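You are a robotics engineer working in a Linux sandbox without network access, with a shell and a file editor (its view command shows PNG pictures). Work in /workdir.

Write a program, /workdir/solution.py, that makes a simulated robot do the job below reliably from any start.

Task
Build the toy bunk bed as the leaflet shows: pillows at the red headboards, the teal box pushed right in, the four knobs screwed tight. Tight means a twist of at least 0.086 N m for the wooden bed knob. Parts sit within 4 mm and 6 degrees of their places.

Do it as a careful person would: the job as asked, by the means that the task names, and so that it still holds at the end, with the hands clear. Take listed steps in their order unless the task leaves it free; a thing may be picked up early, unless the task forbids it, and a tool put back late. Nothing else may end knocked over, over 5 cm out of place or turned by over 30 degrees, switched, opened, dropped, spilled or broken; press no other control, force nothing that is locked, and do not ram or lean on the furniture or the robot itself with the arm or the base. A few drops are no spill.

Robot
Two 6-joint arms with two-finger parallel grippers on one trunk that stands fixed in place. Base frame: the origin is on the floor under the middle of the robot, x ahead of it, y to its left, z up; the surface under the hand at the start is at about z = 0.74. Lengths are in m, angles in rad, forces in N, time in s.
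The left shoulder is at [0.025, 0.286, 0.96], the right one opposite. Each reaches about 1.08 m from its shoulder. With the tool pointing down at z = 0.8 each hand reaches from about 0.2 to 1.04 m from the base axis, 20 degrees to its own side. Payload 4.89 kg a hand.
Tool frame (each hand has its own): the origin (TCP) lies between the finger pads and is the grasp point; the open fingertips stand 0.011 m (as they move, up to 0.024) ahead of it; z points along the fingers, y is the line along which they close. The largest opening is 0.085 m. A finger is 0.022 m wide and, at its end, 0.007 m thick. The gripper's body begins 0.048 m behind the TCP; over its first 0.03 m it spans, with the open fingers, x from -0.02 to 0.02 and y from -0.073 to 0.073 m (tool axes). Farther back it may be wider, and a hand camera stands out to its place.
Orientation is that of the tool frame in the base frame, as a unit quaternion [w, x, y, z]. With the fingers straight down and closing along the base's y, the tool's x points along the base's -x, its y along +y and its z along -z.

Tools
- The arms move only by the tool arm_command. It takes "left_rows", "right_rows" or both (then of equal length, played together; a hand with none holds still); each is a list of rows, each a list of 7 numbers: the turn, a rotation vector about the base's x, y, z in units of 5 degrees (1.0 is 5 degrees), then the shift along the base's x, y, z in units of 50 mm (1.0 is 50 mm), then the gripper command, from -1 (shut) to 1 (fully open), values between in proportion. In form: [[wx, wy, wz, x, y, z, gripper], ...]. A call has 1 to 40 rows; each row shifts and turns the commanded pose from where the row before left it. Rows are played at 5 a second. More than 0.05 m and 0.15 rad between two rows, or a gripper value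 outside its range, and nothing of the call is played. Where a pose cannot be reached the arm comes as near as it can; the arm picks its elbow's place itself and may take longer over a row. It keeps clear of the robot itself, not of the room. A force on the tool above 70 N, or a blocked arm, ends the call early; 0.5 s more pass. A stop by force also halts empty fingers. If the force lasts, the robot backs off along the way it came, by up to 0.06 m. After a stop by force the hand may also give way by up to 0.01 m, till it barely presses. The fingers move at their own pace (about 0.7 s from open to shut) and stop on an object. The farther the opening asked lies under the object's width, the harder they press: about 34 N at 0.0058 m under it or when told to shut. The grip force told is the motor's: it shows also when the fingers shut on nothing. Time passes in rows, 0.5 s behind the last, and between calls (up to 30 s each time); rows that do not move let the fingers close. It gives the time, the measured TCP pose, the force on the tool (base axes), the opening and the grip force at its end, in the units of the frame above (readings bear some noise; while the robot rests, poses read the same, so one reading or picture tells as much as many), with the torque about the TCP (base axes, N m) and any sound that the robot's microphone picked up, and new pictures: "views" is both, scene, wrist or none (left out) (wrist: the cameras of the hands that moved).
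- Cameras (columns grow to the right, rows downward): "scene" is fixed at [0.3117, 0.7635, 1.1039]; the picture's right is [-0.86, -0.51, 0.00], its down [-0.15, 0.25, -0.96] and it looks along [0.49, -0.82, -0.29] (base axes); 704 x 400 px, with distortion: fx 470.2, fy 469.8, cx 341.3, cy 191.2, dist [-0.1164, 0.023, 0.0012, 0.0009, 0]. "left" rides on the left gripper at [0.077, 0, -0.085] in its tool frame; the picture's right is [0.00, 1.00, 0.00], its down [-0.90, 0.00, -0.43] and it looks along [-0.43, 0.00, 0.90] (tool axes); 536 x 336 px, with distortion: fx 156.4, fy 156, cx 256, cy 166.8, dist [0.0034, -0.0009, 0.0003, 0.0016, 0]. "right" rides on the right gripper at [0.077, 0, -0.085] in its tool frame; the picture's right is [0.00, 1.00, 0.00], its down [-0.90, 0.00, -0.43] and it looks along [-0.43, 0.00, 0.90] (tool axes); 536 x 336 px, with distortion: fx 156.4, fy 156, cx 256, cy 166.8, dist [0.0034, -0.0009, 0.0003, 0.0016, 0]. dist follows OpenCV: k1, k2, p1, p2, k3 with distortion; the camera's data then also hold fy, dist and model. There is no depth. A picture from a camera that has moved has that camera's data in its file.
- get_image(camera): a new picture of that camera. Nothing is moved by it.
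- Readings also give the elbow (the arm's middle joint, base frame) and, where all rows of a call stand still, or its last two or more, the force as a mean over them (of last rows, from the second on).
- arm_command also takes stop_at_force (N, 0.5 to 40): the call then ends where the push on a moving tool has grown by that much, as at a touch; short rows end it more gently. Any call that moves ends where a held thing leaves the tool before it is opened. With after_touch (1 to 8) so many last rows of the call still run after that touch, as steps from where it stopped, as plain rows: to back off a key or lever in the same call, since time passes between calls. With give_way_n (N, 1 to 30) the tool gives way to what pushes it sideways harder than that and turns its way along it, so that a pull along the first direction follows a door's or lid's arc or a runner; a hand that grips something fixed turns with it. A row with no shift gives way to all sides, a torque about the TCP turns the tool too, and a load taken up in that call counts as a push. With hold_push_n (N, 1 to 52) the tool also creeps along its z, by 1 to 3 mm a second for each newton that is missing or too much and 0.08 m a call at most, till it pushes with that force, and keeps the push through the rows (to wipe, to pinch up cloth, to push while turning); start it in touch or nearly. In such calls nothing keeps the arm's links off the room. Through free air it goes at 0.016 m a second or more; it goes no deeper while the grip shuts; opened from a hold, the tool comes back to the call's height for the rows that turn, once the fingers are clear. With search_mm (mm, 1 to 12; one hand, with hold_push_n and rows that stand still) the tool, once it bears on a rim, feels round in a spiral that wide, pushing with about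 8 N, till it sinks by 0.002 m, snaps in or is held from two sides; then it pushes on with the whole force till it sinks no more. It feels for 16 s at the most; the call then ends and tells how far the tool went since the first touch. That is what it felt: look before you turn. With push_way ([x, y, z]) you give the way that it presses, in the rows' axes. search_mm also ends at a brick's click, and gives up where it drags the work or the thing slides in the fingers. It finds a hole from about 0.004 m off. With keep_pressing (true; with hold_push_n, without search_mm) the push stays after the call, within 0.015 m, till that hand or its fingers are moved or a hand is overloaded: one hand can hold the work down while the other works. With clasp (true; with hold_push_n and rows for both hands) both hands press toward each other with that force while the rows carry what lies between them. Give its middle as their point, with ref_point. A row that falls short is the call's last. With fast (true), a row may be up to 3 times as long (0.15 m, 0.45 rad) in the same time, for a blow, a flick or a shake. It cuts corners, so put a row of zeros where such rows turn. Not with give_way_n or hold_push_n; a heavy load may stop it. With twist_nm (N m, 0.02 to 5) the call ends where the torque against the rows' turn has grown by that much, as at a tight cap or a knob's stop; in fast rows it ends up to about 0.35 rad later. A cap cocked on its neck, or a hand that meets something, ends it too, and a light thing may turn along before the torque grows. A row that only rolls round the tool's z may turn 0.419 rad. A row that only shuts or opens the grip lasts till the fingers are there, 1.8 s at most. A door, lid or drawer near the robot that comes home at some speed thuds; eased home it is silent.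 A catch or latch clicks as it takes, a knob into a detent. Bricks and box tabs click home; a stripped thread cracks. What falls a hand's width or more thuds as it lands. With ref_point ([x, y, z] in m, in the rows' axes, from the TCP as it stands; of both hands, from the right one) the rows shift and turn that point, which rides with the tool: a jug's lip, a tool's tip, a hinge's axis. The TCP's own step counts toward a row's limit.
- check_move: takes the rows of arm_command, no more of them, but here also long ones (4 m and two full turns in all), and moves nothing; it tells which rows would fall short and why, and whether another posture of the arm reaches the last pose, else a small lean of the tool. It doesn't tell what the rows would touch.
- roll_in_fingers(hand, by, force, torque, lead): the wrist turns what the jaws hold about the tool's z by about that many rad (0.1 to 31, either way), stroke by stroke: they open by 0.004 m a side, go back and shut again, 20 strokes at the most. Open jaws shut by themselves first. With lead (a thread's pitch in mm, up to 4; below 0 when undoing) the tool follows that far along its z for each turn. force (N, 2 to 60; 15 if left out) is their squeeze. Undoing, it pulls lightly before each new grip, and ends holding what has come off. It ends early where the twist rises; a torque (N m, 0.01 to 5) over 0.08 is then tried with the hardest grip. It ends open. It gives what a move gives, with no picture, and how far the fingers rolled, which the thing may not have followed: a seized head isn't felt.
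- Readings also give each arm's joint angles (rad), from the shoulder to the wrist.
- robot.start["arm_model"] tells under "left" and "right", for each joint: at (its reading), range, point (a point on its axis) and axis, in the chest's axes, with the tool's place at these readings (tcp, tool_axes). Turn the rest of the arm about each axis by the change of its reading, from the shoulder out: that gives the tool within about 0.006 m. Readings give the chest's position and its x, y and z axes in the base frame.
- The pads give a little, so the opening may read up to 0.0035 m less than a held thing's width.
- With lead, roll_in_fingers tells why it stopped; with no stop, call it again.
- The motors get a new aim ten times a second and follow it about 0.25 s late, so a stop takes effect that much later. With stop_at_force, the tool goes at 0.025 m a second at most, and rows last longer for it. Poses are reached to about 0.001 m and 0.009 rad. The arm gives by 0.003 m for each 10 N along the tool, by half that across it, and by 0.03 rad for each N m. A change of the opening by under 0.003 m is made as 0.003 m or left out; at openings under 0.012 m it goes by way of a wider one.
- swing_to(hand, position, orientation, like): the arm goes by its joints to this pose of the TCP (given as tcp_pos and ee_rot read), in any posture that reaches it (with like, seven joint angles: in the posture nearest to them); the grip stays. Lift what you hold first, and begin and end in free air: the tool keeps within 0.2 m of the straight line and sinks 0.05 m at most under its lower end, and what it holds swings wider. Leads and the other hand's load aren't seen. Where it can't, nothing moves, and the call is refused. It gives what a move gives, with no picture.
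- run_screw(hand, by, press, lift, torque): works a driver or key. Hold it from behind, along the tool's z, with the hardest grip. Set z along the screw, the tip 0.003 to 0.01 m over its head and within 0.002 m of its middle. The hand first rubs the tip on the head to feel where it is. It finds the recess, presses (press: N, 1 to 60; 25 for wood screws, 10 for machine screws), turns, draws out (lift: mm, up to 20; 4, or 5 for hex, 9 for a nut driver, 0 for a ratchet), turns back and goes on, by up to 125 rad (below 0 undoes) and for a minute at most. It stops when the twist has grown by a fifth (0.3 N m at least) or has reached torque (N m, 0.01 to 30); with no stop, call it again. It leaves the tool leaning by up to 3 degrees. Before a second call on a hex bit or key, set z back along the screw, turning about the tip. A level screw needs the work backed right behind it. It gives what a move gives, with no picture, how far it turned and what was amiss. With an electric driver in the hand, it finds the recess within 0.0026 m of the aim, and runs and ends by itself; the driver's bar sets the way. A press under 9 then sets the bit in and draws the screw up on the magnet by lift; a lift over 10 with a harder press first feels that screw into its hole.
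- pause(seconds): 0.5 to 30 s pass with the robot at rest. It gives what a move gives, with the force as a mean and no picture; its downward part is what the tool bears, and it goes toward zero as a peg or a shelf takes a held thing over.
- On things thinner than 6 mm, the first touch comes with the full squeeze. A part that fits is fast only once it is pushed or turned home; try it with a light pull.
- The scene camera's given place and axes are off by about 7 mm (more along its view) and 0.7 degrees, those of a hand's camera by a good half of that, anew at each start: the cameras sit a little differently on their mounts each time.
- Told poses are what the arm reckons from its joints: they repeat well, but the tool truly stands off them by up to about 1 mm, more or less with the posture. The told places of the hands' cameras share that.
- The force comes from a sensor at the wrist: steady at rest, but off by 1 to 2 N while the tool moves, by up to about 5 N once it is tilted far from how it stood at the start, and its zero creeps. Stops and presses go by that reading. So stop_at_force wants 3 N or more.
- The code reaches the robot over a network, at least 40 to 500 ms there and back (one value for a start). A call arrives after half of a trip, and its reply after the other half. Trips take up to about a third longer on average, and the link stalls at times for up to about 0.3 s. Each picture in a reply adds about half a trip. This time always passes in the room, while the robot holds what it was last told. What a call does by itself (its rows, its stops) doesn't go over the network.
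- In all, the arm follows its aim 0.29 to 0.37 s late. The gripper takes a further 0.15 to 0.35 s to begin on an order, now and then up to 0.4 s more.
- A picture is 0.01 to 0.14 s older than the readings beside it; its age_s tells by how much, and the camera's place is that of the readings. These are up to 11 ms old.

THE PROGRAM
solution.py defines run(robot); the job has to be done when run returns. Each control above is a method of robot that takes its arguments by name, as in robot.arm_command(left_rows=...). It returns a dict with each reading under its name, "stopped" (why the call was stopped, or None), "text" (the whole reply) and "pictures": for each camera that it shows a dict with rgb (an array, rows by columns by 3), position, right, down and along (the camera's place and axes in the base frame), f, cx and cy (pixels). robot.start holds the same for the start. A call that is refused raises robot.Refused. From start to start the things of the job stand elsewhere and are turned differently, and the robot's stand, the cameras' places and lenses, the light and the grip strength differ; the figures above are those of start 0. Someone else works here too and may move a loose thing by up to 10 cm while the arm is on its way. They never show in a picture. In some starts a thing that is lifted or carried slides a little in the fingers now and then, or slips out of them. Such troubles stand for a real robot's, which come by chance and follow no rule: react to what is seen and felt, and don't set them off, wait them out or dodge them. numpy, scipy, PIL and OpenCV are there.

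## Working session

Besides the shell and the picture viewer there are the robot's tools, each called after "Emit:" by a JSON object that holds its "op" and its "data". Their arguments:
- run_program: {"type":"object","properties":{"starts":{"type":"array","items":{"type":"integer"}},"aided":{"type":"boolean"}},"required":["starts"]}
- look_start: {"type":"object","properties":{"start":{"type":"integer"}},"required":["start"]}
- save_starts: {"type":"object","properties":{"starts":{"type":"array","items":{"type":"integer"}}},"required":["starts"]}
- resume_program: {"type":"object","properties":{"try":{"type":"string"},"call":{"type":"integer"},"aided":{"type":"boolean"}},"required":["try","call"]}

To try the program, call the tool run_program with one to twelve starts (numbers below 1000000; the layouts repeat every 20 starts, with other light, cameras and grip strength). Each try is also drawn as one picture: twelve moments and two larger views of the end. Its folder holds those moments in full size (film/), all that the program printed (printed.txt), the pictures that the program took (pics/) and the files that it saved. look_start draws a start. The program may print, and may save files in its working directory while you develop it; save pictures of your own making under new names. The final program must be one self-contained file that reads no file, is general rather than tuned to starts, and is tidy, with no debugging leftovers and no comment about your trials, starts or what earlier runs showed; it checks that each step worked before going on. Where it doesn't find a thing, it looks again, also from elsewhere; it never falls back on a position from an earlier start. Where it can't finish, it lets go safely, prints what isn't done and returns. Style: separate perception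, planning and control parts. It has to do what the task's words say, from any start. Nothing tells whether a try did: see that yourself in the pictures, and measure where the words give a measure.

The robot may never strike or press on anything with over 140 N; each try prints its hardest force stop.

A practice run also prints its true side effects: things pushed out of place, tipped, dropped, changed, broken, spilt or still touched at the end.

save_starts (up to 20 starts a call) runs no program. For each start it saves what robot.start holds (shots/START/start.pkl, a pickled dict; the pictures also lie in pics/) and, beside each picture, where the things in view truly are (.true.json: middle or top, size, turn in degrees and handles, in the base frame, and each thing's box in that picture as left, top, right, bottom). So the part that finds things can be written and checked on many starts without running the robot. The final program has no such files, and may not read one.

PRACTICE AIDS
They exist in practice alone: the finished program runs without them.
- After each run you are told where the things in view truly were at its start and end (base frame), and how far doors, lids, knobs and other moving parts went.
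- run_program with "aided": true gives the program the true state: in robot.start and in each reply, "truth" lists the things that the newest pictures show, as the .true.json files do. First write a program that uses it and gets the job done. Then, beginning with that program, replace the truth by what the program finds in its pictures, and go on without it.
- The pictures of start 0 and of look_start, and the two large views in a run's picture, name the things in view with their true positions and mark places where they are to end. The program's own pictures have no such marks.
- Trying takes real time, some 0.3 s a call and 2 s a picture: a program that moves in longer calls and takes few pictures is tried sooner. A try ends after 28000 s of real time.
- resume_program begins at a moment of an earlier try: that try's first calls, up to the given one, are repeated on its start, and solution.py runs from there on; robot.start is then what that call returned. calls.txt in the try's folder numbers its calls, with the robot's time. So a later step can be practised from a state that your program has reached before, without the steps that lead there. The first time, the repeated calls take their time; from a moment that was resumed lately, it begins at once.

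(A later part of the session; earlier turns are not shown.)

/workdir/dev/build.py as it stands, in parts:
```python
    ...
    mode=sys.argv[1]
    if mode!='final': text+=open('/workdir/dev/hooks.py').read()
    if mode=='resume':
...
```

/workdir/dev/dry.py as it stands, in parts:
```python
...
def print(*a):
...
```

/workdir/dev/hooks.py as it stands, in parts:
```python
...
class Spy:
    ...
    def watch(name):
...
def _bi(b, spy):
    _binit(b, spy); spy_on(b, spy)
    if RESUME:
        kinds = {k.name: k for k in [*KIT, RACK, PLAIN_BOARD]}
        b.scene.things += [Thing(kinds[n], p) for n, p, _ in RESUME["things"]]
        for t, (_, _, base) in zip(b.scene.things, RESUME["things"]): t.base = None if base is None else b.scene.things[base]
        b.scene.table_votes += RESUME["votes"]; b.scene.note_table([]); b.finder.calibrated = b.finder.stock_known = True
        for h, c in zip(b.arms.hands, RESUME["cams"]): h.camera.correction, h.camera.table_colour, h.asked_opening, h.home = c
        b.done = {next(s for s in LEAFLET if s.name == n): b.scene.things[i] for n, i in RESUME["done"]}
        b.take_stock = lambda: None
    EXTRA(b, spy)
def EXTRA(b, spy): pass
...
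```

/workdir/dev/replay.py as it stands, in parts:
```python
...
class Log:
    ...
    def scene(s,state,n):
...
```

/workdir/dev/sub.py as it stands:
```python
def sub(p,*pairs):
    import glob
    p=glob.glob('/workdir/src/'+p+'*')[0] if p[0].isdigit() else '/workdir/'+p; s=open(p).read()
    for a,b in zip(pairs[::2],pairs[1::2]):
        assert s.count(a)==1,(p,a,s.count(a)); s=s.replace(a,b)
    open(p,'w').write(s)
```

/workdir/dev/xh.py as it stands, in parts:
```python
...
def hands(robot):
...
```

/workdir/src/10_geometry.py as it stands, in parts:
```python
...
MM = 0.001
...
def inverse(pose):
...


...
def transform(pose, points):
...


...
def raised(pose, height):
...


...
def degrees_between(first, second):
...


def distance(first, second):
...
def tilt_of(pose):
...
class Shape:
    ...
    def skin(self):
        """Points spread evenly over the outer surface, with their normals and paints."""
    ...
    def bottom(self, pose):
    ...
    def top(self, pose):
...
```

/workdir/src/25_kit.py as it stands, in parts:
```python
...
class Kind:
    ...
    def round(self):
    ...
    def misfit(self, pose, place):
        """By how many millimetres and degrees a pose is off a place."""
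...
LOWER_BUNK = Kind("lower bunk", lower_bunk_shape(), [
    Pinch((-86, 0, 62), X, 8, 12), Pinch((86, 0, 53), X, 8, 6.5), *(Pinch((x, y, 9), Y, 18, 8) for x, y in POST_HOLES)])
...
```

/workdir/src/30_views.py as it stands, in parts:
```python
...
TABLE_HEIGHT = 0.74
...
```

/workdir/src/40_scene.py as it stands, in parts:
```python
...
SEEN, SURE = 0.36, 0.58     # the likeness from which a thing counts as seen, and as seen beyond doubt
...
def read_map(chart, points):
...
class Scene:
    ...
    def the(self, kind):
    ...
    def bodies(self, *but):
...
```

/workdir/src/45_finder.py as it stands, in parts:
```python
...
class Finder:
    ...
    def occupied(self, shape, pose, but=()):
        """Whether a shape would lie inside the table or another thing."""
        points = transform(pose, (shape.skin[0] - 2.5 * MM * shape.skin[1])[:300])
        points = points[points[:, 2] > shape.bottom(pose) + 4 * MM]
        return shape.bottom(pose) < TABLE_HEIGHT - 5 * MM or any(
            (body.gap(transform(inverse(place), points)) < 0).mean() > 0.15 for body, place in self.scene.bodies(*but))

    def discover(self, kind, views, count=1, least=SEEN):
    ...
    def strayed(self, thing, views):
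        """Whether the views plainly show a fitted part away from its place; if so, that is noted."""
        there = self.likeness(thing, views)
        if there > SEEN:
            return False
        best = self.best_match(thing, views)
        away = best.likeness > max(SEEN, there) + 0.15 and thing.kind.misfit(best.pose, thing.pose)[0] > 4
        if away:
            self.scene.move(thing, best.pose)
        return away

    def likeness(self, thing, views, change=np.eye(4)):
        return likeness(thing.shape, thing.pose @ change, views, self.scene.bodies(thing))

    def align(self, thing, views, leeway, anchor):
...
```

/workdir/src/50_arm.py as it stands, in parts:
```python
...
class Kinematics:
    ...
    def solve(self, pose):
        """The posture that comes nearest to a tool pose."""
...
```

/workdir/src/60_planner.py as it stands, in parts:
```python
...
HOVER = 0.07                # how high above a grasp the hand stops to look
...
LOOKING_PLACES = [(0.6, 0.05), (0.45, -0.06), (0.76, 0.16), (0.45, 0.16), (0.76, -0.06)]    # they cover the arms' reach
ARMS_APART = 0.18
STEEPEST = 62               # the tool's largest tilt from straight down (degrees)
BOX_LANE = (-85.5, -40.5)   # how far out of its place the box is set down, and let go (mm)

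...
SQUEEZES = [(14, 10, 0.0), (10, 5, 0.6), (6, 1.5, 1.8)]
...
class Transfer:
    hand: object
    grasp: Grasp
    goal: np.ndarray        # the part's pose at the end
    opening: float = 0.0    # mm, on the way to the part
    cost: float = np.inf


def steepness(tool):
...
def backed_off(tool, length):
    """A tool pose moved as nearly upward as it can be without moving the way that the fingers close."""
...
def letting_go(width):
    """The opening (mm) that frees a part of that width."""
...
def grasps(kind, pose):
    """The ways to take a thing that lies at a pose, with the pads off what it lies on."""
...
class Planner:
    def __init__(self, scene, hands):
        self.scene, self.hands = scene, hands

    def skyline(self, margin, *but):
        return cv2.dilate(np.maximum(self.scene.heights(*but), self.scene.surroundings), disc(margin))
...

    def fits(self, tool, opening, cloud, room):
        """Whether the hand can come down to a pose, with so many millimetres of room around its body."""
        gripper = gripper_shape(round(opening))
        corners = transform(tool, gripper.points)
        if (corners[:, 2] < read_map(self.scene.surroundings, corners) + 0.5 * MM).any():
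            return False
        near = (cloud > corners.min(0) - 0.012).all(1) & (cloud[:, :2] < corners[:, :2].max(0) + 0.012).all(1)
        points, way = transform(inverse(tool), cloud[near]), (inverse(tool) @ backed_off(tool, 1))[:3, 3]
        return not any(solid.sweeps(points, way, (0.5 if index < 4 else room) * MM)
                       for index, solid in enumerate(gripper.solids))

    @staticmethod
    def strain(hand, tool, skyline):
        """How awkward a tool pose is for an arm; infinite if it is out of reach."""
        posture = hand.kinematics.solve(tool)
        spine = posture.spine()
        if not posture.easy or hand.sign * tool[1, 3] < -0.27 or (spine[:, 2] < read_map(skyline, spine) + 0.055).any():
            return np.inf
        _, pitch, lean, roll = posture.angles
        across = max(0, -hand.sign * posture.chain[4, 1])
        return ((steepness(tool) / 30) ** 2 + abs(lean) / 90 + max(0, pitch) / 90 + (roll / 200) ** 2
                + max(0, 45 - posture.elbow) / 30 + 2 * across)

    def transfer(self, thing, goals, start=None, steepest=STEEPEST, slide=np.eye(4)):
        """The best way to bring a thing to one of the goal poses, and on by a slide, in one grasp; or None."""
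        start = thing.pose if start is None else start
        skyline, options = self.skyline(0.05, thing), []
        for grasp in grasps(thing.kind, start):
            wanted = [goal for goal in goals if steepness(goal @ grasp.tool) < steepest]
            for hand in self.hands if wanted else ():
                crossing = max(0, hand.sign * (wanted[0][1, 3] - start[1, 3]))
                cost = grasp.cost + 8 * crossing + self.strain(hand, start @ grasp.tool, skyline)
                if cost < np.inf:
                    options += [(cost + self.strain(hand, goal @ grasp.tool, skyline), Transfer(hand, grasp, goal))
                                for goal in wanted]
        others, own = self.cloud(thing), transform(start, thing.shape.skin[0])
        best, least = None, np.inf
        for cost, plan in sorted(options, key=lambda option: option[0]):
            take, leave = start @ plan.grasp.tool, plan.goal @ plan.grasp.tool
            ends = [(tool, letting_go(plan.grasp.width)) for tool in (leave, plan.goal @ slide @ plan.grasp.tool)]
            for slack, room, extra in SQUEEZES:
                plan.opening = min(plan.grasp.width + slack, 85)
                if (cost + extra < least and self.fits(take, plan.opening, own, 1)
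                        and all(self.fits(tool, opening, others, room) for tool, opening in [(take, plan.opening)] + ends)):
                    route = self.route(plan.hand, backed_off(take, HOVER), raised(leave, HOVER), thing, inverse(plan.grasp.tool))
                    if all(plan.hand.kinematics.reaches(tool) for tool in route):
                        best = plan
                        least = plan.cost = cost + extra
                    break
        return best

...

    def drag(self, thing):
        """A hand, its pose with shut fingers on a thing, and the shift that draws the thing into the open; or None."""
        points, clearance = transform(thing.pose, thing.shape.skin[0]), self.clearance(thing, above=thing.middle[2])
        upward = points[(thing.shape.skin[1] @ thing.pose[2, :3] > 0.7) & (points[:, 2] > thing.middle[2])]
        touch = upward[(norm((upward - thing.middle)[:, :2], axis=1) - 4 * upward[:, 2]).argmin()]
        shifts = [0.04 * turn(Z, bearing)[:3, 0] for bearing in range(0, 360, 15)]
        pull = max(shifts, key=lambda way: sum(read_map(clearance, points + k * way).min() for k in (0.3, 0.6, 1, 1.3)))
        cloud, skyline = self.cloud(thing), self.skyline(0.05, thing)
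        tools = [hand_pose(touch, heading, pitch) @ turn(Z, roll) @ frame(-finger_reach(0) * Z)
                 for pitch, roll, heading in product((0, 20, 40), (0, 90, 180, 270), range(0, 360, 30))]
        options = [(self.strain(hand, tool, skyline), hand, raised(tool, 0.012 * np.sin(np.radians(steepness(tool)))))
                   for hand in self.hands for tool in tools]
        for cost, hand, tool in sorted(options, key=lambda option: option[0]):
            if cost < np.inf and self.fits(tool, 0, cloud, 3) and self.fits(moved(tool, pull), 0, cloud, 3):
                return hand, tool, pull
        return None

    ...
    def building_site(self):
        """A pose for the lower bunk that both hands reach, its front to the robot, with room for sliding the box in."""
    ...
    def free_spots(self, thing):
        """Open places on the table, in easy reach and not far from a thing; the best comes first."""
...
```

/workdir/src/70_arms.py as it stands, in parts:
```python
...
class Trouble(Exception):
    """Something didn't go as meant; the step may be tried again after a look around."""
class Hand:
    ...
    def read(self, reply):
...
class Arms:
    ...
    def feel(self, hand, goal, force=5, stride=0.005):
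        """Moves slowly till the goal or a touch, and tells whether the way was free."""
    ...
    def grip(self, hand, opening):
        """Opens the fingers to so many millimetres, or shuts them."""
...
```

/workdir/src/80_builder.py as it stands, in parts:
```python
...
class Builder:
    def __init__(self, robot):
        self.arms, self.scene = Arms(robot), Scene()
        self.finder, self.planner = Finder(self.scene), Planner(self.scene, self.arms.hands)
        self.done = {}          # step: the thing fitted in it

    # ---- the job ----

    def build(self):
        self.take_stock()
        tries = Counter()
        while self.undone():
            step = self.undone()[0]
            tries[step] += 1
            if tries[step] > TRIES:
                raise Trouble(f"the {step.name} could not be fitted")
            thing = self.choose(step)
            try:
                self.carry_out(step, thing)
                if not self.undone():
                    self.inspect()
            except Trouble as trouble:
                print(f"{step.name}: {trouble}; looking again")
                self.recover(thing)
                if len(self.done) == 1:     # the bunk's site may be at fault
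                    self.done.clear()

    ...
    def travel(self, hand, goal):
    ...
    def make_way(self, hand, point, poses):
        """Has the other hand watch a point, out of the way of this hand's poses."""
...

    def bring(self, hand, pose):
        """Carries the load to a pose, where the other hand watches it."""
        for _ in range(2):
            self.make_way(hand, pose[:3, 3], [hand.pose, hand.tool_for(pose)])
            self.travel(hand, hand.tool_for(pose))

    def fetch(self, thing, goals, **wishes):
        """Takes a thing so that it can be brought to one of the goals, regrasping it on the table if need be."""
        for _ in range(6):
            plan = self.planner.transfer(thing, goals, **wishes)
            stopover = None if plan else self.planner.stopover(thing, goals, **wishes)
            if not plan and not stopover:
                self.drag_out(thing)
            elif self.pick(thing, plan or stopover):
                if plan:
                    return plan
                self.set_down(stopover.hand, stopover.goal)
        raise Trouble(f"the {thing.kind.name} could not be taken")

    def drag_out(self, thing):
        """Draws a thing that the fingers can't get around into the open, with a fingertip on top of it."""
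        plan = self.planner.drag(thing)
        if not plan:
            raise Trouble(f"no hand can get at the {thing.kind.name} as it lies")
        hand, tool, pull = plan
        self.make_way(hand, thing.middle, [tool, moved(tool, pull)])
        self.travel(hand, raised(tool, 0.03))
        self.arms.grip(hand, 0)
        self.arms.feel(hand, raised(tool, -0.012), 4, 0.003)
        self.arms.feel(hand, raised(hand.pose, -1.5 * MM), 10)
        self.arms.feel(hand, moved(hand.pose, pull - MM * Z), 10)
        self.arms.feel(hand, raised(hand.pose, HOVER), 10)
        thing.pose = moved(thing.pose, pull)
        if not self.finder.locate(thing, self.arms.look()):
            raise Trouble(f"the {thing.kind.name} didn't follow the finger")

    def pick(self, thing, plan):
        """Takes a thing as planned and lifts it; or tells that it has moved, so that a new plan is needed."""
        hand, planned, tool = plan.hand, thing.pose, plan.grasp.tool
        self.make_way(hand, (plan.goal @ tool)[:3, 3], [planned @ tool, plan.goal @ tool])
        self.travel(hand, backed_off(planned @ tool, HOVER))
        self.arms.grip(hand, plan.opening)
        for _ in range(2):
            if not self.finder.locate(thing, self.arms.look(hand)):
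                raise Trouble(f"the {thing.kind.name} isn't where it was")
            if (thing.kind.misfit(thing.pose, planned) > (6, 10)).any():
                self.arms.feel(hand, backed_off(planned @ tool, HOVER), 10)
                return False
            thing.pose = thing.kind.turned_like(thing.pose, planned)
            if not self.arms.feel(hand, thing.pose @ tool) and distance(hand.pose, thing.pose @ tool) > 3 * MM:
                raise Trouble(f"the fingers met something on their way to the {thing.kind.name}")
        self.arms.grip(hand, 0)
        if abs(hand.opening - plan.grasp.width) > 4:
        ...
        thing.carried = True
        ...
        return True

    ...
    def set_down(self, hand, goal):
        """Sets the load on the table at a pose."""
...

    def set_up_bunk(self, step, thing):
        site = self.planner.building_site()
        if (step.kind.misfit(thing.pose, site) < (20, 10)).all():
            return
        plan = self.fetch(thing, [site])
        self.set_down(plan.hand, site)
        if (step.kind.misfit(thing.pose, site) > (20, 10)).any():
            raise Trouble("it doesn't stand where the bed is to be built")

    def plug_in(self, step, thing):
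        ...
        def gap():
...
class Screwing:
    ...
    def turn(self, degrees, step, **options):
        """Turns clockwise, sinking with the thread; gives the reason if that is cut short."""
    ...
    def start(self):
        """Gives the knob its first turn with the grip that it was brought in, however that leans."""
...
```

```bash
cd /workdir && grep -h -o "(row [0-9]*: [^;]*;" runs/*/log.txt | sed 's/row [0-9]*//' | sort | uniq -c; grep -n -v " > " runs/024_start71/log.txt | grep -n -i "rail\|TROUBLE\|strayed.*True" | cut -c1-200 | tail -32
```

```text
      4 (: the arm would meet the other arm;
      1 (: the arm would meet the robot's body;
504:1159:[997 2426s] strayed knob False like 0.53 moved [0. 0.] tilt 0.3 err [1.1 -0.5 0.3] yaw 2.4 truetilt 0 0.1s
505:1160:[997 2426s] strayed knob False like 0.59 moved [0. 0.] tilt 0.3 err [0.7 -0.3 0.3] yaw -10.7 truetilt 0 0.0s
506:1161:[997 2426s] strayed yellow mattress False like 0.52 moved [0. 0.] tilt 0.3 err [-1.6 -0.8 -0.] yaw -0.5 truetilt 0 0.1s
507:1162:[997 2426s] strayed long rail False like 0.02 moved [0. 0.] tilt 0.3 err [-157.6 2.6 134.9] yaw -1.5 truetilt 0 10.7s
509:1164:[997 2426s] TROUBLE no hand can get at the post as it lies
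517:1184:[1020 2527s] locate short rail True like 0.40 moved [0.2 0.2] tilt 1.0 err [342.1 -32.5 759.9] yaw 32.9 truetilt 90 0.1s
518:1185:[1020 2527s] strayed teal box False like 0.07 moved [0. 0.] tilt 0.6 err [2.5 0.6 -0.2] yaw 0.4 truetilt 0 17.6s
519:1186:[1020 2527s] strayed blue mattress False like 0.54 moved [0. 0.] tilt 0.6 err [1.9 -1.1 0.2] yaw 0.1 truetilt 0 0.1s
520:1187:[1020 2527s] strayed post False like 0.43 moved [0. 0.] tilt 0.6 err [0.6 0. 1.4] yaw 2.1 truetilt 0 0.0s
521:1188:[1020 2527s] strayed post False like 0.54 moved [0. 0.] tilt 0.6 err [-0.6 0.2 0.1] yaw 3.1 truetilt 0 0.1s
522:1189:[1020 2527s] strayed post False like 0.51 moved [0. 0.] tilt 0.6 err [0.6 0.3 0.7] yaw -0.9 truetilt 0 0.1s
523:1190:[1020 2527s] strayed upper bunk False like 0.55 moved [0. 0.] tilt 0.3 err [0.6 -1. 1.1] yaw -0.4 truetilt 0 0.2s
524:1191:[1020 2527s] strayed knob False like 0.54 moved [0. 0.] tilt 0.3 err [1. -0.5 0.7] yaw 4.5 truetilt 0 0.1s
525:1192:[1020 2527s] strayed knob False like 0.56 moved [0. 0.] tilt 0.3 err [0.8 -1.3 0.7] yaw 9.3 truetilt 0 0.1s
526:1193:[1020 2527s] strayed knob False like 0.48 moved [0. 0.] tilt 0.3 err [1.1 -0.6 0.3] yaw 2.5 truetilt 0 0.1s
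527:1194:[1020 2527s] strayed knob False like 0.56 moved [0. 0.] tilt 0.3 err [0.8 -0.5 0.3] yaw -10.6 truetilt 0 0.1s
528:1195:[1020 2527s] strayed yellow mattress False like 0.54 moved [0. 0.] tilt 0.3 err [-1.5 -1. 0.] yaw -0.4 truetilt 0 0.1s
529:1196:[1020 2527s] strayed long rail False like 0.02 moved [0. 0.] tilt 0.3 err [-157.6 2.5 135.] yaw -1.4 truetilt 0 12.8s
531:1198:[1020 2527s] TROUBLE no hand can get at the post as it lies
539:1218:[1043 2630s] locate short rail True like 0.40 moved [0.2 0.2] tilt 1.1 err [341.9 -32.5 760.] yaw 32.9 truetilt 90 0.1s
540:1219:[1043 2630s] strayed teal box False like 0.08 moved [0. 0.] tilt 0.6 err [2.3 0.7 -0.2] yaw 0.4 truetilt 0 15.5s
541:1220:[1043 2630s] strayed blue mattress False like 0.58 moved [0. 0.] tilt 0.6 err [1.8 -1. 0.2] yaw 0.1 truetilt 0 0.1s
542:1221:[1043 2630s] strayed post False like 0.49 moved [0. 0.] tilt 0.6 err [0.5 0.1 1.4] yaw 2.1 truetilt 0 0.0s
543:1222:[1043 2630s] strayed post False like 0.47 moved [0. 0.] tilt 0.6 err [-0.7 0.3 0.1] yaw 3.1 truetilt 0 0.1s
544:1223:[1043 2630s] strayed post False like 0.56 moved [0. 0.] tilt 0.6 err [0.6 0.4 0.8] yaw -0.9 truetilt 0 0.1s
545:1224:[1043 2630s] strayed upper bunk False like 0.54 moved [0. 0.] tilt 0.3 err [0.6 -0.9 1.] yaw -0.4 truetilt 0 0.2s
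546:1225:[1043 2630s] strayed knob False like 0.55 moved [0. 0.] tilt 0.3 err [1.1 -0.4 0.6] yaw 4.5 truetilt 0 0.1s
547:1226:[1043 2630s] strayed knob False like 0.58 moved [0. 0.] tilt 0.3 err [0.8 -1.2 0.7] yaw 9.3 truetilt 0 0.1s
548:1227:[1043 2630s] strayed knob False like 0.50 moved [0. 0.] tilt 0.3 err [1.2 -0.5 0.3] yaw 2.5 truetilt 0 0.1s
549:1228:[1043 2630s] strayed knob False like 0.59 moved [0. 0.] tilt 0.3 err [0.9 -0.3 0.3] yaw -10.6 truetilt 0 0.1s
550:1229:[1043 2630s] strayed yellow mattress False like 0.57 moved [0. 0.] tilt 0.3 err [-1.5 -0.8 -0.] yaw -0.4 truetilt 0 0.1s
551:1230:[1043 2630s] strayed long rail False like 0.02 moved [0. 0.] tilt 0.3 err [-157.5 2.6 134.9] yaw -1.4 truetilt 0 12.4s
```

```bash
cd /workdir && grep -n "short rail\|TROUBLE\|strayed.*True\|DROP" runs/024_start71/log.txt | awk -F: '$1>850' | cut -c1-190 | head -24; grep -n "robot's body" runs/*/log.txt | cut -c1-250
```

```text
864:[762 1712s] STEP short rail
865:[762 1712s] PICK short rail right at [7.9 -0.3 -0.6 70.3] to [33.8 -0.5 0.2 54.5] tool [0. 0. 57.5] open 22
869:[766 1722s] locate short rail True like 0.78 moved [0.4 0.3] tilt 0.7 err [0.1 -1.7 2.1] yaw 0.4 truetilt 0 0.0s
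871:[768 1726s] locate short rail True like 0.76 moved [0.8 0.5] tilt 0.7 err [-0.2 -2.4 2.1] yaw 0.3 truetilt 0 0.0s
875:[771 1731s] DROP short rail 11 15
879:[774 1737s] TROUBLE the short rail slipped out of the fingers
890:[791 1763s] suspect short rail like 0.00 tilt 1 [523.9 53.5 763.8] err [115.9 -37.5 759.8] yaw 32.4 truetilt 90 11.7s
900:[807 1799s] suspect short rail like 0.46 tilt 5 [593.2 44. 890.3] err [185.2 -47. 886.3] yaw 32.7 truetilt 90 18.8s
905:[814 1841s] locate short rail True like 0.24 moved [3.6 1.] tilt 5.0 err [186. -43.5 886.5] yaw 31.8 truetilt 90 19.0s
923:[814 1841s] STEP short rail
924:[814 1841s] PICK short rail left at [-21.2 2.6 -4.3 -71.2] to [-25.1 -0.2 0.2 -66.7] tool [0. 0. 57.5] open 22
928:[818 1882s] locate short rail True like 0.23 moved [0.4 0.4] tilt 5.0 err [186.3 -43.3 886.5] yaw 31.5 truetilt 90 1.1s
930:[820 1887s] locate short rail False like 0.06 moved [0. 0.] tilt 5.0 err [186.3 -43.3 886.5] yaw 31.5 truetilt 90 1.1s
931:[820 1887s] TROUBLE the short rail isn't where it was
941:[836 1913s] suspect short rail like 0.27 tilt 5 [593.6 46.7 890.5] err [185.6 -44.3 886.5] yaw 32.4 truetilt 90 12.8s
946:[843 1949s] locate short rail False like 0.31 moved [0. 0.] tilt 4.8 err [185.6 -44.3 886.5] yaw 32.4 truetilt 90 17.1s
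956:[859 1989s] suspect short rail like 0.55 tilt 5 [592.3 14.5 888.1] err [184.3 -76.5 884.1] yaw 31.3 truetilt 90 17.9s
961:[866 2028s] locate short rail True like 0.38 moved [0.8 0.3] tilt 4.7 err [184.5 -77.2 884.2] yaw 31.6 truetilt 90 0.1s
979:[866 2028s] STEP short rail
980:[866 2028s] PICK short rail right at [26.6 3.5 3.2 61.1] to [34.1 -0.3 -0.2 54.2] tool [0. 0. 57.5] open 22
985:[871 2062s] locate short rail True like 0.61 moved [0.5 0.1] tilt 4.7 err [184.1 -77.3 884.3] yaw 31.6 truetilt 90 0.0s
987:[873 2066s] locate short rail True like 0.26 moved [0.4 0.3] tilt 4.8 err [184. -77.6 884.2] yaw 31.9 truetilt 90 1.1s
993:[879 2075s] follow_load short rail True like 0.23 moved [18.2 28.6] tilt 28.8 err [115.6 -52.4 942.] yaw 32.8 truetilt 90 2.1s
996:[882 2083s] follow_load short rail True like 0.27 moved [0.7 18.3] tilt 18.6 err [111.2 -35.1 912.6] yaw 31.7 truetilt 90 2.0s
runs/022_start47/log.txt:29:[39 80s] > r 35 [284.6 -423.4 1034.5] F [-0.1 0.5 0.] T -0.01 o 15.6 right hand out of reach, approached as far as the arm can: row 27 (row 27: the arm would meet the robot's body; short by 0.003 m and 0.0 rad)
```

```bash
cd /workdir && cp -r src src_ctx5 && grep -n "strayed.* True" runs/0*/log.txt | cut -c1-200; python3 - <<'EOF'
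import pickle,numpy as np
s=pickle.load(open('/workdir/shots/0/start.pkl','rb'))
print(np.array(s['arm_model']['left']['point']).round(3)); print(np.array(s['arm_model']['left']['axis']).round(2))
EOF
```

```text
runs/023_start47/log.txt:425:[364 805s] strayed post True like 0.56 moved [106.4 1.1] tilt 1.1 err [0.2 0.5 -0.4] yaw 2.7 truetilt 2 6.7s
runs/023_start65/log.txt:364:[330 651s] strayed post True like 0.52 moved [159.4 37.3] tilt 0.3 err [-0.5 0.2 -0.5] yaw -3.1 truetilt 0 5.5s
runs/023_start65/log.txt:391:[344 701s] strayed post True like 0.53 moved [138.8 40.5] tilt 0.4 err [-0.4 -1. 0.7] yaw 0.1 truetilt 0 5.5s
runs/023_start65/log.txt:551:[472 1020s] strayed post True like 0.59 moved [34.5 10.8] tilt 10.5 err [-0.1 -0.2 0.7] yaw 0.7 truetilt 11 4.9s
runs/023_start65/log.txt:552:[472 1020s] strayed post True like 0.57 moved [34.9 12.5] tilt 12.1 err [-0.1 -0.2 -0.3] yaw 1.3 truetilt 12 4.8s
runs/023_start65/log.txt:553:[472 1020s] strayed post True like 0.58 moved [63.6 12.3] tilt 12.2 err [-0.9 -0.4 0.2] yaw -3.7 truetilt 12 4.5s
runs/023_start65/log.txt:705:[599 1310s] strayed teal box True like 0.26 moved [97. 159.] tilt 168.9 err [9.8 -9.8 -8.4] yaw 1.1 truetilt 0 6.2s
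runs/023_start65/log.txt:739:[622 1395s] strayed blue mattress True like 0.52 moved [214.6 23.8] tilt 6.8 err [-1.7 -0.5 -0.6] yaw -0.6 truetilt 6 2.2s
runs/023_start68/log.txt:608:[496 1647s] strayed post True like 0.46 moved [36.8 12.5] tilt 0.0 err [1.4 0.6 0.5] yaw -5.1 truetilt 0 5.9s
runs/023_start68/log.txt:610:[496 1647s] strayed post True like 0.50 moved [26.4 13.8] tilt 0.0 err [0.7 1.1 0.5] yaw -4.8 truetilt 0 1.3s
runs/024_start71/log.txt:1062:[949 2261s] strayed post True like 0.64 moved [29. 179.7] tilt 180.0 err [5.2 -8.4 -26.] yaw 3.4 truetilt 0 11.5s
[[0.06  0.42  0.   ]
 [0.025 0.286 0.   ]
 [0.025 0.286 0.   ]
 [0.097 0.403 0.423]
 [0.473 0.305 0.374]
 [0.441 0.182 0.374]
 [0.538 0.157 0.274]]
[[ 0.    0.   -1.  ]
 [ 0.25  0.97  0.  ]
 [ 0.    0.    0.  ]
 [ 0.25  0.97  0.  ]
 [-0.25 -0.97  0.  ]
 [ 0.97 -0.25 -0.  ]
 [ 0.    0.    1.  ]]
```

```bash
cd /workdir && cat > /tmp/e1.py <<'EOF'
exec(open('/workdir/dev/sub.py').read())
sub('45',
'''        """Whether a shape would lie inside the table or another thing."""
        points = transform(pose, (shape.skin[0] - 2.5 * MM * shape.skin[1])[:300])
        points = points[points[:, 2] > shape.bottom(pose) + 4 * MM]
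        return shape.bottom(pose) < TABLE_HEIGHT - 5 * MM or any(
            (body.gap(transform(inverse(place), points)) < 0).mean() > 0.15 for body, place in self.scene.bodies(*but))
''',
'''        """Whether a shape would lie inside the table or another thing, or be a mere piece of one like it."""
        points, normals, paints = (values[:300] for values in shape.skin)
        surface, core = transform(pose, points), transform(pose, points - 2.5 * MM * normals)
        core = core[core[:, 2] > shape.bottom(pose) + 4 * MM]
        for body, place in self.scene.bodies(*but):
            inside = body.gap(transform(inverse(place), core)) < 0
            shared = (body.gap(transform(inverse(place), surface)) < 3 * MM) & np.isin(paints, body.skin[2])
            if inside.mean() > 0.15 or shared.mean() > 0.5:
                return True
        return shape.bottom(pose) < TABLE_HEIGHT - 5 * MM
''',
'''        away = best.likeness > max(SEEN, there) + 0.15 and thing.kind.misfit(best.pose, thing.pose)[0] > 4
''',
'''        off, turned = thing.kind.misfit(best.pose, thing.pose)
        away = best.likeness > SEEN + 0.15 and off > (4 if turned < 100 else thing.shape.radius / MM)
''',
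'''        there = self.likeness(thing, views)
        if there > SEEN:
''','''        if self.likeness(thing, views) > SEEN:
''',
'''    def likeness(self, thing, views, change=np.eye(4)):
        return likeness(thing.shape, thing.pose @ change, views, self.scene.bodies(thing))
''','''    def likeness(self, thing, views):
        return likeness(thing.shape, thing.pose, views, self.scene.bodies(thing))
''')

sub('60',
'''ARMS_APART = 0.18
''','''ARMS_APART = 0.18
SHOULDER_ROOM = 0.31        # a forearm keeps this far from the axis that the other arm's shoulder swings about
''',
'''        self.scene, self.hands = scene, hands
''','''        self.scene, self.hands = scene, hands
        self.mishaps = []       # (hand, tool pose) pairs of grasps that failed
''',
'''    def fits(self, tool, opening, cloud, room):
        """Whether the hand can come down to a pose, with so many millimetres of room around its body."""
''','''    def fits(self, tool, opening, cloud, room, finger_room=0.5):
        """Whether the hand can come down to a pose, with so many millimetres of room around body and fingers."""
''',
'''(0.5 if index < 4 else room)''','''(finger_room if index < 4 else room)''',
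'''    @staticmethod
    def strain(hand, tool, skyline):
        """How awkward a tool pose is for an arm; infinite if it is out of reach."""
        posture = hand.kinematics.solve(tool)
        spine = posture.spine()
        if not posture.easy or hand.sign * tool[1, 3] < -0.27 or (spine[:, 2] < read_map(skyline, spine) + 0.055).any():
            return np.inf
''','''    def open_air(self, tool, openings):
        """The lowest pose on the way to a tool pose at which the hand has plenty of room with these openings."""
        cloud, poses = self.cloud(), [backed_off(tool, length) for length in HOVER + np.arange(0, 0.15, 0.02)]
        return next((pose for pose in poses if all(self.fits(pose, mm, cloud, 7, 7) for mm in openings)), poses[-1])

    def strain(self, hand, tool, skyline):
        """How awkward a tool pose is for an arm; infinite if it is out of reach."""
        posture = hand.kinematics.solve(tool)
        if not posture.easy or hand.sign * tool[1, 3] < -0.27:
            return np.inf
        spine, shoulder = posture.spine(), self.hands[hand is self.hands[0]].kinematics.base
        if ((spine[:, 2] < read_map(skyline, spine) + 0.055).any()
                or norm((spine - shoulder)[:, :2], axis=1).min() < SHOULDER_ROOM):
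            return np.inf
''')
s=open('/workdir/src/60_planner.py').read()
a=s.index('    def transfer(self'); b=s.index('    def drag(self')
s=s[:a]+'''    def distrust(self, hand, tool):
        """What it costs to try again a grasp that has failed."""
        return 1.5 * sum(other is hand and distance(tool, pose) < 0.015 and degrees_between(tool, pose) < 25
                         for other, pose in self.mishaps)

    def transfer(self, thing, goals, start=None, tolls=None, steepest=STEEPEST, slide=np.eye(4)):
        """The best way to bring a thing to one of the goal poses, and on by a slide, in one grasp; or None.

        Tolls are what each of the goals costs.
        """
        start = thing.pose if start is None else start
        goals = list(zip(goals, tolls or [0] * len(goals)))
        skyline, options = self.skyline(0.05, thing), []
        for grasp in grasps(thing.kind, start):
            wanted = [(goal, toll) for goal, toll in goals if steepness(goal @ grasp.tool) < steepest]
            for hand in self.hands if wanted else ():
                take = start @ grasp.tool
                cost = grasp.cost + self.strain(hand, take, skyline) + self.distrust(hand, take)
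                for goal, toll in wanted if cost < np.inf else ():
                    crossing = max(0, hand.sign * (goal - start)[1, 3])
                    total = cost + toll + 8 * crossing + self.strain(hand, goal @ grasp.tool, skyline)
                    options.append(Transfer(hand, grasp, goal, total))
        best, others = None, self.cloud(thing)
        for plan in sorted(options, key=lambda option: option.cost):
            bound = best.cost if best else np.inf
            if plan.cost < bound and self.squeeze_in(plan, thing, start, others) and plan.cost < bound:
                best = plan
        return best

    def squeeze_in(self, plan, thing, start, others):
        """Tells whether the hand has room for a transfer, and notes in it the opening and the cost of that."""
        tool, own = plan.grasp.tool, transform(start, thing.shape.skin[0])
        take, leave = start @ tool, plan.goal @ tool
        for slack, room, extra in SQUEEZES:
            plan.opening = min(plan.grasp.width + slack, 85)
            if (self.fits(take, plan.opening, own, 1) and self.fits(take, plan.opening, others, room)
                    and all(self.fits(end, letting_go(plan.grasp.width), others, room)
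                            for end in (leave, plan.goal @ plan.slide @ tool))):
                plan.cost += extra
                route = self.route(plan.hand, backed_off(take, HOVER), raised(leave, HOVER), thing, inverse(tool))
                return all(map(plan.hand.kinematics.reaches, route))
        return False

    def stopover(self, thing, goals, **wishes):
        """A transfer to a free spot that leaves a thing one regrasp nearer to the goals; or None."""
        rests = [rest for rest in thing.kind.rests[bool(thing.kind.peg):] if tilt_of(rest) < tilt_of(thing.pose) + 30]
        halts = [(0.5 * rank + 8 * thing.shape.top(rest), spot @ turn(Z, yaw) @ rest)
                 for rank, spot in enumerate(self.free_spots(thing)) for rest, yaw in product(rests, range(0, 360, 45))]
        for _ in range(3):
            onward = [(toll, halt, self.transfer(thing, goals, halt, **wishes)) for toll, halt in halts]
            good = sorted(((toll + plan.cost, halt) for toll, halt, plan in onward if plan), key=lambda pair: pair[0])
            plan = self.transfer(thing, [halt for _, halt in good], tolls=[cost for cost, _ in good])
            if plan or not good:
                return plan
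            halts = [(toll, halt) for toll, halt, plan in onward if not plan]
            goals, wishes = [halt for _, halt in good[:12]], {"tolls": [cost for cost, _ in good[:12]]}
        return None

'''+s[b:]
open('/workdir/src/60_planner.py','w').write(s)
sub('60','''    goal: np.ndarray        # the part's pose at the end
    opening: float = 0.0    # mm, on the way to the part
    cost: float = np.inf
''','''    goal: np.ndarray        # the part's pose at the end
    slide: np.ndarray       # how it is moved on from there
    cost: float
    opening: float = 0.0    # mm, on the way to the part
''','Transfer(hand, grasp, goal, total)','Transfer(hand, grasp, goal, slide, total)')

sub('80',
'''        self.done = {}          # step: the thing fitted in it
''','''        self.done = {}          # step: the thing fitted in it
        self.site = None        # where the bed is to stand
''',
'''                if len(self.done) == 1:     # the bunk's site may be at fault
''','''                if len(self.done) == 1 and not self.on_site():
''',
'''    def bring(self, hand, pose):
        """Carries the load to a pose, where the other hand watches it."""
''','''    def hover(self, hand, tool, opening):
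        """Brings an empty hand over a tool pose with the fingers at an opening; close to things it feels its way."""
        self.arms.grip(hand, min(hand.asked_opening, opening))
        self.travel(hand, self.planner.open_air(tool, (hand.asked_opening, opening)))
        self.arms.grip(hand, opening)
        if distance(hand.pose, tool) > HOVER + 0.01 and not self.arms.feel(hand, backed_off(tool, HOVER)):
            raise Trouble("the hand met something on its way down")

    def bring(self, hand, pose):
        """Carries the load to a pose; the other hand first makes way for that, and then comes near to watch."""
''',
'''            if not plan and not stopover:
                self.drag_out(thing)
            elif self.pick(thing, plan or stopover):
                if plan:
                    return plan
                self.set_down(stopover.hand, stopover.goal)
        raise Trouble(f"the {thing.kind.name} could not be taken")
''','''            if not plan and not stopover:
                self.drag_out(thing)
            elif self.pick(thing, plan or stopover):
                if plan:
                    return plan
                self.set_down(stopover.hand, stopover.goal)
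        raise Trouble(f"the {thing.kind.name} could not be taken")
''',
'''        self.travel(hand, raised(tool, 0.03))
        self.arms.grip(hand, 0)
        self.arms.feel(hand, raised(tool, -0.012), 4, 0.003)
''','''        self.hover(hand, tool, 0)
        if not self.arms.feel(hand, backed_off(tool, 0.008)):
            raise Trouble(f"the fingers met something on their way to the {thing.kind.name}")
        self.arms.feel(hand, raised(tool, -0.012), 4, 0.003)
''',
'''        hand, tool, pull = plan
''','''        hand, tool, pull = plan
        self.planner.mishaps.append((hand, tool))
''',
'''        self.make_way(hand, (plan.goal @ tool)[:3, 3], [planned @ tool, plan.goal @ tool])
        self.travel(hand, backed_off(planned @ tool, HOVER))
        self.arms.grip(hand, plan.opening)
''','''        self.planner.mishaps.append((hand, planned @ tool))
        self.make_way(hand, (plan.goal @ tool)[:3, 3], [planned @ tool, plan.goal @ tool])
        self.hover(hand, planned @ tool, plan.opening)
''')
for f in ('60_planner','80_builder'):
    p=f'/workdir/src/{f}.py'; s=open(p).read().replace('mishaps','tried'); open(p,'w').write(s)
sub('60','''        self.tried = []       # (hand, tool pose) pairs of grasps that failed
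''','''        self.tried = []         # the (hand, tool pose) pairs of all grasps so far
''','''        """What it costs to try again a grasp that has failed."""
        return 1.5 * sum(other is hand and distance(tool, pose) < 0.015 and degrees_between(tool, pose) < 25
''','''        """What it costs to try the very same grasp again."""
        return 1.5 * sum(other is hand and distance(tool, pose) < 0.006 and degrees_between(tool, pose) < 20
''',
'''        options = [(self.strain(hand, tool, skyline), hand, raised(tool, 0.012 * np.sin(np.radians(steepness(tool)))))
                   for hand in self.hands for tool in tools]
''','''        tools = [raised(tool, 0.012 * np.sin(np.radians(steepness(tool)))) for tool in tools]
        options = [(self.strain(hand, tool, skyline) + self.distrust(hand, tool), hand, tool)
                   for hand in self.hands for tool in tools]
''')
EOF
python3 /tmp/e1.py && export OMP_NUM_THREADS=1 && (time python3 dev/dry.py 20 21 22 23 24 25 26 27 28 29 > /tmp/dryA.txt 2>&1 & time python3 dev/dry.py 30 31 32 33 34 35 36 37 38 39 > /tmp/dryB.txt 2>&1; wait); head -19 /tmp/dryA.txt; grep -h "bad\|gap\|PARK\|site\|Error\|again" /tmp/dry[AB].txt
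```

```text
20 lower bunk  l[0,0,-67]>[0,0,32] t[86,0,71] +14   
20 teal box  r[-15,-4,-15]>[-11,-10,-43] t[0,-24,26] +14   
20 blue mattress  l[0,0,-94]>[0,0,-64] t[0,0,28] +14   
20 back head post  r[-14,-6,-21]>[-8,13,59] t[0,4,107] +6   
20 back foot post  r[-4,15,76]>[-14,-6,-24] t[-4,0,107] +14   
20 front head post  r[0,0,75]>[0,0,-38] t[0,0,106] +14   
20 front foot post  r[-15,-4,-13]>[-13,-7,-27] t[0,4,107] +14   
20 upper bunk  l[0,0,-3]>[0,0,18] t[-86,0,44] +14   
20 back head knob  r[0,0,30]>[0,0,-5] t[0,0,44] +14   
20 back foot knob  r[0,0,5]>[0,0,-22] t[0,0,44] +14   
20 front head knob  r[0,0,-20]>[0,0,22] t[0,0,44] +14   
20 front foot knob  r[0,0,15]>[0,0,-25] t[0,0,44] +14   
20 yellow mattress  l[0,0,-87]>[0,0,-64] t[0,0,28] +14   
20 long rail  r[0,0,-110]>[0,0,61] t[0,0,57] +14   
20 short rail  r[0,0,67]>[0,0,56] t[0,0,57] +14   
20 ladder  r[0,0,80]>[0,0,61] t[0,0,172] +14   
20 site [560.  30.] rows 2781
21 lower bunk  l[0,0,35]>[0,0,34] t[-86,0,74] +14   
21 teal box  r[-15,0,-1]>[-10,-11,-48] t[0,-24,26] +14   
20 site [560.  30.] rows 2781
21 site [410. -60.] rows 2950
22 site [510.  50.] rows 2827
23 site [520.  30.] rows 2885
24 site [460.  30.] rows 2877
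25 site [650. 130.] rows 2693
26 site [510.  30.] rows 2811
27 site [490.   0.] rows 2827
28 site [640. -10.] rows 2741
29 site [410.  90.] rows 2854
30 site [410.  30.] rows 2894
31 site [560.  30.] rows 2762
32 site [420.  40.] rows 2916
33 site [520.  10.] rows 2815
34 site [630. -50.] rows 2757
35 site [490. -10.] rows 2847
36 site [520.  30.] rows 2841
37 site [460.  80.] rows 2827
38 site [510.  30.] rows 2997
39 site [510.  30.] rows 2803
real	0m29.712s
user	0m29.343s
sys	0m0.080s

real	0m30.014s
user	0m29.664s
sys	0m0.111s
```

```bash
cd /workdir && cat > /tmp/e2.py <<'EOF'
exec(open('/workdir/dev/sub.py').read())
sub('80','''        self.arms.grip(hand, min(hand.asked_opening, opening))
''','',
'''        site = self.planner.building_site()
        if (step.kind.misfit(thing.pose, site) < (20, 10)).all():
            return
        plan = self.fetch(thing, [site])
        self.set_down(plan.hand, site)
        if (step.kind.misfit(thing.pose, site) > (20, 10)).any():
            raise Trouble("it doesn't stand where the bed is to be built")
''','''        self.site = self.planner.building_site()
        if not self.on_site():
            self.set_down(self.fetch(thing, [self.site]).hand, self.site)
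        if not self.on_site():
            raise Trouble("it doesn't stand where the bed is to be built")

    def on_site(self):
        return (LOWER_BUNK.misfit(self.scene.the(LOWER_BUNK).pose, self.site) < (20, 10)).all()
''','def set_up_bunk(self, step, thing):','def set_up_bunk(self, _step, thing):')
sub('dev/hooks.py','        b.take_stock = lambda: None\n','        b.take_stock = lambda: None; b.site = b.scene.the(LOWER_BUNK).pose\n')
EOF
python3 /tmp/e2.py && export OMP_NUM_THREADS=1 && (time ONLY=rail timeout 550 python3 -u dev/dry2.py 24 25 26 > /tmp/dryA.txt 2>&1 & time ONLY=knob timeout 550 python3 -u dev/dry2.py 24 25 26 27 28 29 > /tmp/dryB.txt 2>&1; wait); cut -c1-260 /tmp/dry[AB].txt
```

```text
24 long rail  r[-25,39,-127]>[-42,18,19] t[27,-23,33] +14 r[28,37,-49]>[-15,43,68] t[-17,0,53] +14   
24 short rail  r[-25,-17,-33]>[-42,-48,141] t[0,-18,45] +14   
25 long rail  r[0,0,56]>[0,0,39] t[40,-22,33] +14 r[-26,38,-128]>[-27,37,49] t[-53,-23,33] +14 l[44,-11,12]>[3,-45,-94] t[-17,0,53] +14   5s
25 short rail  l[21,41,-60]>[-44,13,13] t[0,-18,47] +14   
26 long rail  r[-28,37,-131]>[-45,-3,-3] t[27,-23,33] +14 l[41,21,-22]>[-8,-44,-79] t[-17,0,53] +14   
26 short rail  r[40,-22,24]>[-33,-33,-40] t[0,-18,47] +14   
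24 back head knob  r[20,10,47]>[-19,10,-80] t[-20,9,29] +10 l[-25,-32,-35]>[-4,-45,96] t[-18,1,40] +14 r[0,0,4]>[0,0,-10] t[0,0,44] +14   7s
24 back foot knob  r[40,15,131]>[3,45,-86] t[-20,7,40] +10 l[0,0,4]>[0,0,-24] t[0,0,44] +14   
24 front head knob  r[24,-37,22]>[-36,29,34] t[-20,7,40] +14 r[0,0,34]>[0,0,16] t[0,0,44] +14   
24 front foot knob  r[30,32,-74]>[-36,29,34] t[-20,7,40] +10 l[0,0,-41]>[0,0,-20] t[0,0,44] +14   
25 back head knob  l[-31,-25,-21]>[44,10,-10] t[-18,1,40] +14 l[0,0,-21]>[0,0,6] t[0,0,44] +14   
25 back foot knob  r[-25,-31,-33]>[19,42,-62] t[-18,1,40] +14 l[0,0,-16]>[0,0,20] t[0,0,44] +14   
25 front head knob  r[-9,6,-24]>[-11,1,-47] t[-19,1,28] +14 r[30,27,-24]>[-29,-36,-47] t[-18,1,40] +14 r[0,0,-10]>[0,0,-10] t[0,0,44] +14   7s
25 front foot knob  r[-11,2,-46]>[-6,9,4] t[-19,1,28] +14 r[39,5,8]>[-30,-35,-45] t[-18,1,40] +14 r[0,0,-7]>[0,0,1] t[0,0,44] +14   6s
26 back head knob  l[24,-32,64]>[-38,-26,-30] t[-18,1,40] +14 l[0,0,30]>[0,0,-11] t[0,0,44] +14  gap 0.17 
26 back foot knob  r[27,-30,-122]>[-14,43,-110] t[-18,1,40] +6 l[0,0,-15]>[0,0,3] t[0,0,44] +14   
26 front head knob  l[3,39,-71]>[-31,-35,-44] t[-18,1,40] +14 PARK PARK PARK r[0,0,15]>[0,0,-11] t[0,0,44] +14   
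26 front foot knob  r[11,-23,-94]>[4,-60,85] t[-19,1,37] +14 PARK r[0,0,-30]>[0,0,3] t[0,0,44] +14   
27 back head knob  r[-22,34,-111]>[-33,32,39] t[-18,1,40] +14 l[0,0,-19]>[0,0,-8] t[0,0,44] +14   
27 back foot knob  r[-9,6,-22]>[-11,-1,-61] t[-19,1,28] +14 l[39,3,10]>[-5,45,83] t[-18,1,40] +14 l[0,0,26]>[0,0,6] t[0,0,44] +14   7s
27 front head knob  r[-24,-7,7]>[1,-60,89] t[-19,1,37] +14 r[0,0,5]>[0,0,20] t[0,0,44] +14   
27 front foot knob  r[-14,-41,-101]>[45,-7,7] t[-20,7,40] +10 PARK r[0,0,-14]>[0,0,5] t[0,0,44] +14   
28 back head knob  l[34,-28,3]>[-18,42,64] t[-20,7,40] +14 r[0,0,4]>[0,0,-29] t[0,0,44] +14   
28 back foot knob  r[-2,25,106]>[17,-59,71] t[-19,1,37] +14 r[0,0,19]>[0,0,-17] t[0,0,44] +14   
28 front head knob  r[39,-1,15]>[5,-45,-97] t[-18,1,40] +10 r[0,0,-10]>[0,0,28] t[0,0,44] +14   
28 front foot knob  r[36,17,-8]>[5,-45,-97] t[-18,1,40] +14 r[0,0,-41]>[0,0,11] t[0,0,44] +14   
29 back head knob  r[40,-17,-13]>[-39,24,26] t[-20,7,40] +14 l[0,0,14]>[0,0,15] t[0,0,44] +14   
29 back foot knob  l[3,-54,98]>[-30,2,3] t[-15,1,42] +14 PARK PARK r[0,0,-5]>[0,0,26] t[0,0,44] +14   
29 front head knob  r[31,26,-22]>[23,40,123] t[-18,1,40] +10 l[0,0,-31]>[0,0,18] t[0,0,44] +14   
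29 front foot knob  r[-31,25,49]>[-21,41,-121] t[-18,1,40] +14 l[0,0,-19]>[0,0,8] t[0,0,44] +14   
real	0m10.553s
user	0m10.456s
sys	0m0.048s

real	1m7.852s
user	1m18.155s
sys	0m0.122s
```

```bash
cd /workdir && python3 dev/build.py final && wc -l solution.py && export OMP_NUM_THREADS=1 && (SEED=100 nohup python3 -u dev/dry2.py 20 21 22 23 24 25 26 27 28 29 30 31 32 33 34 35 36 37 38 39 > /tmp/dryC.txt 2>&1 &) ; sleep 1; echo started
```

```text
2186 solution.py
started
```

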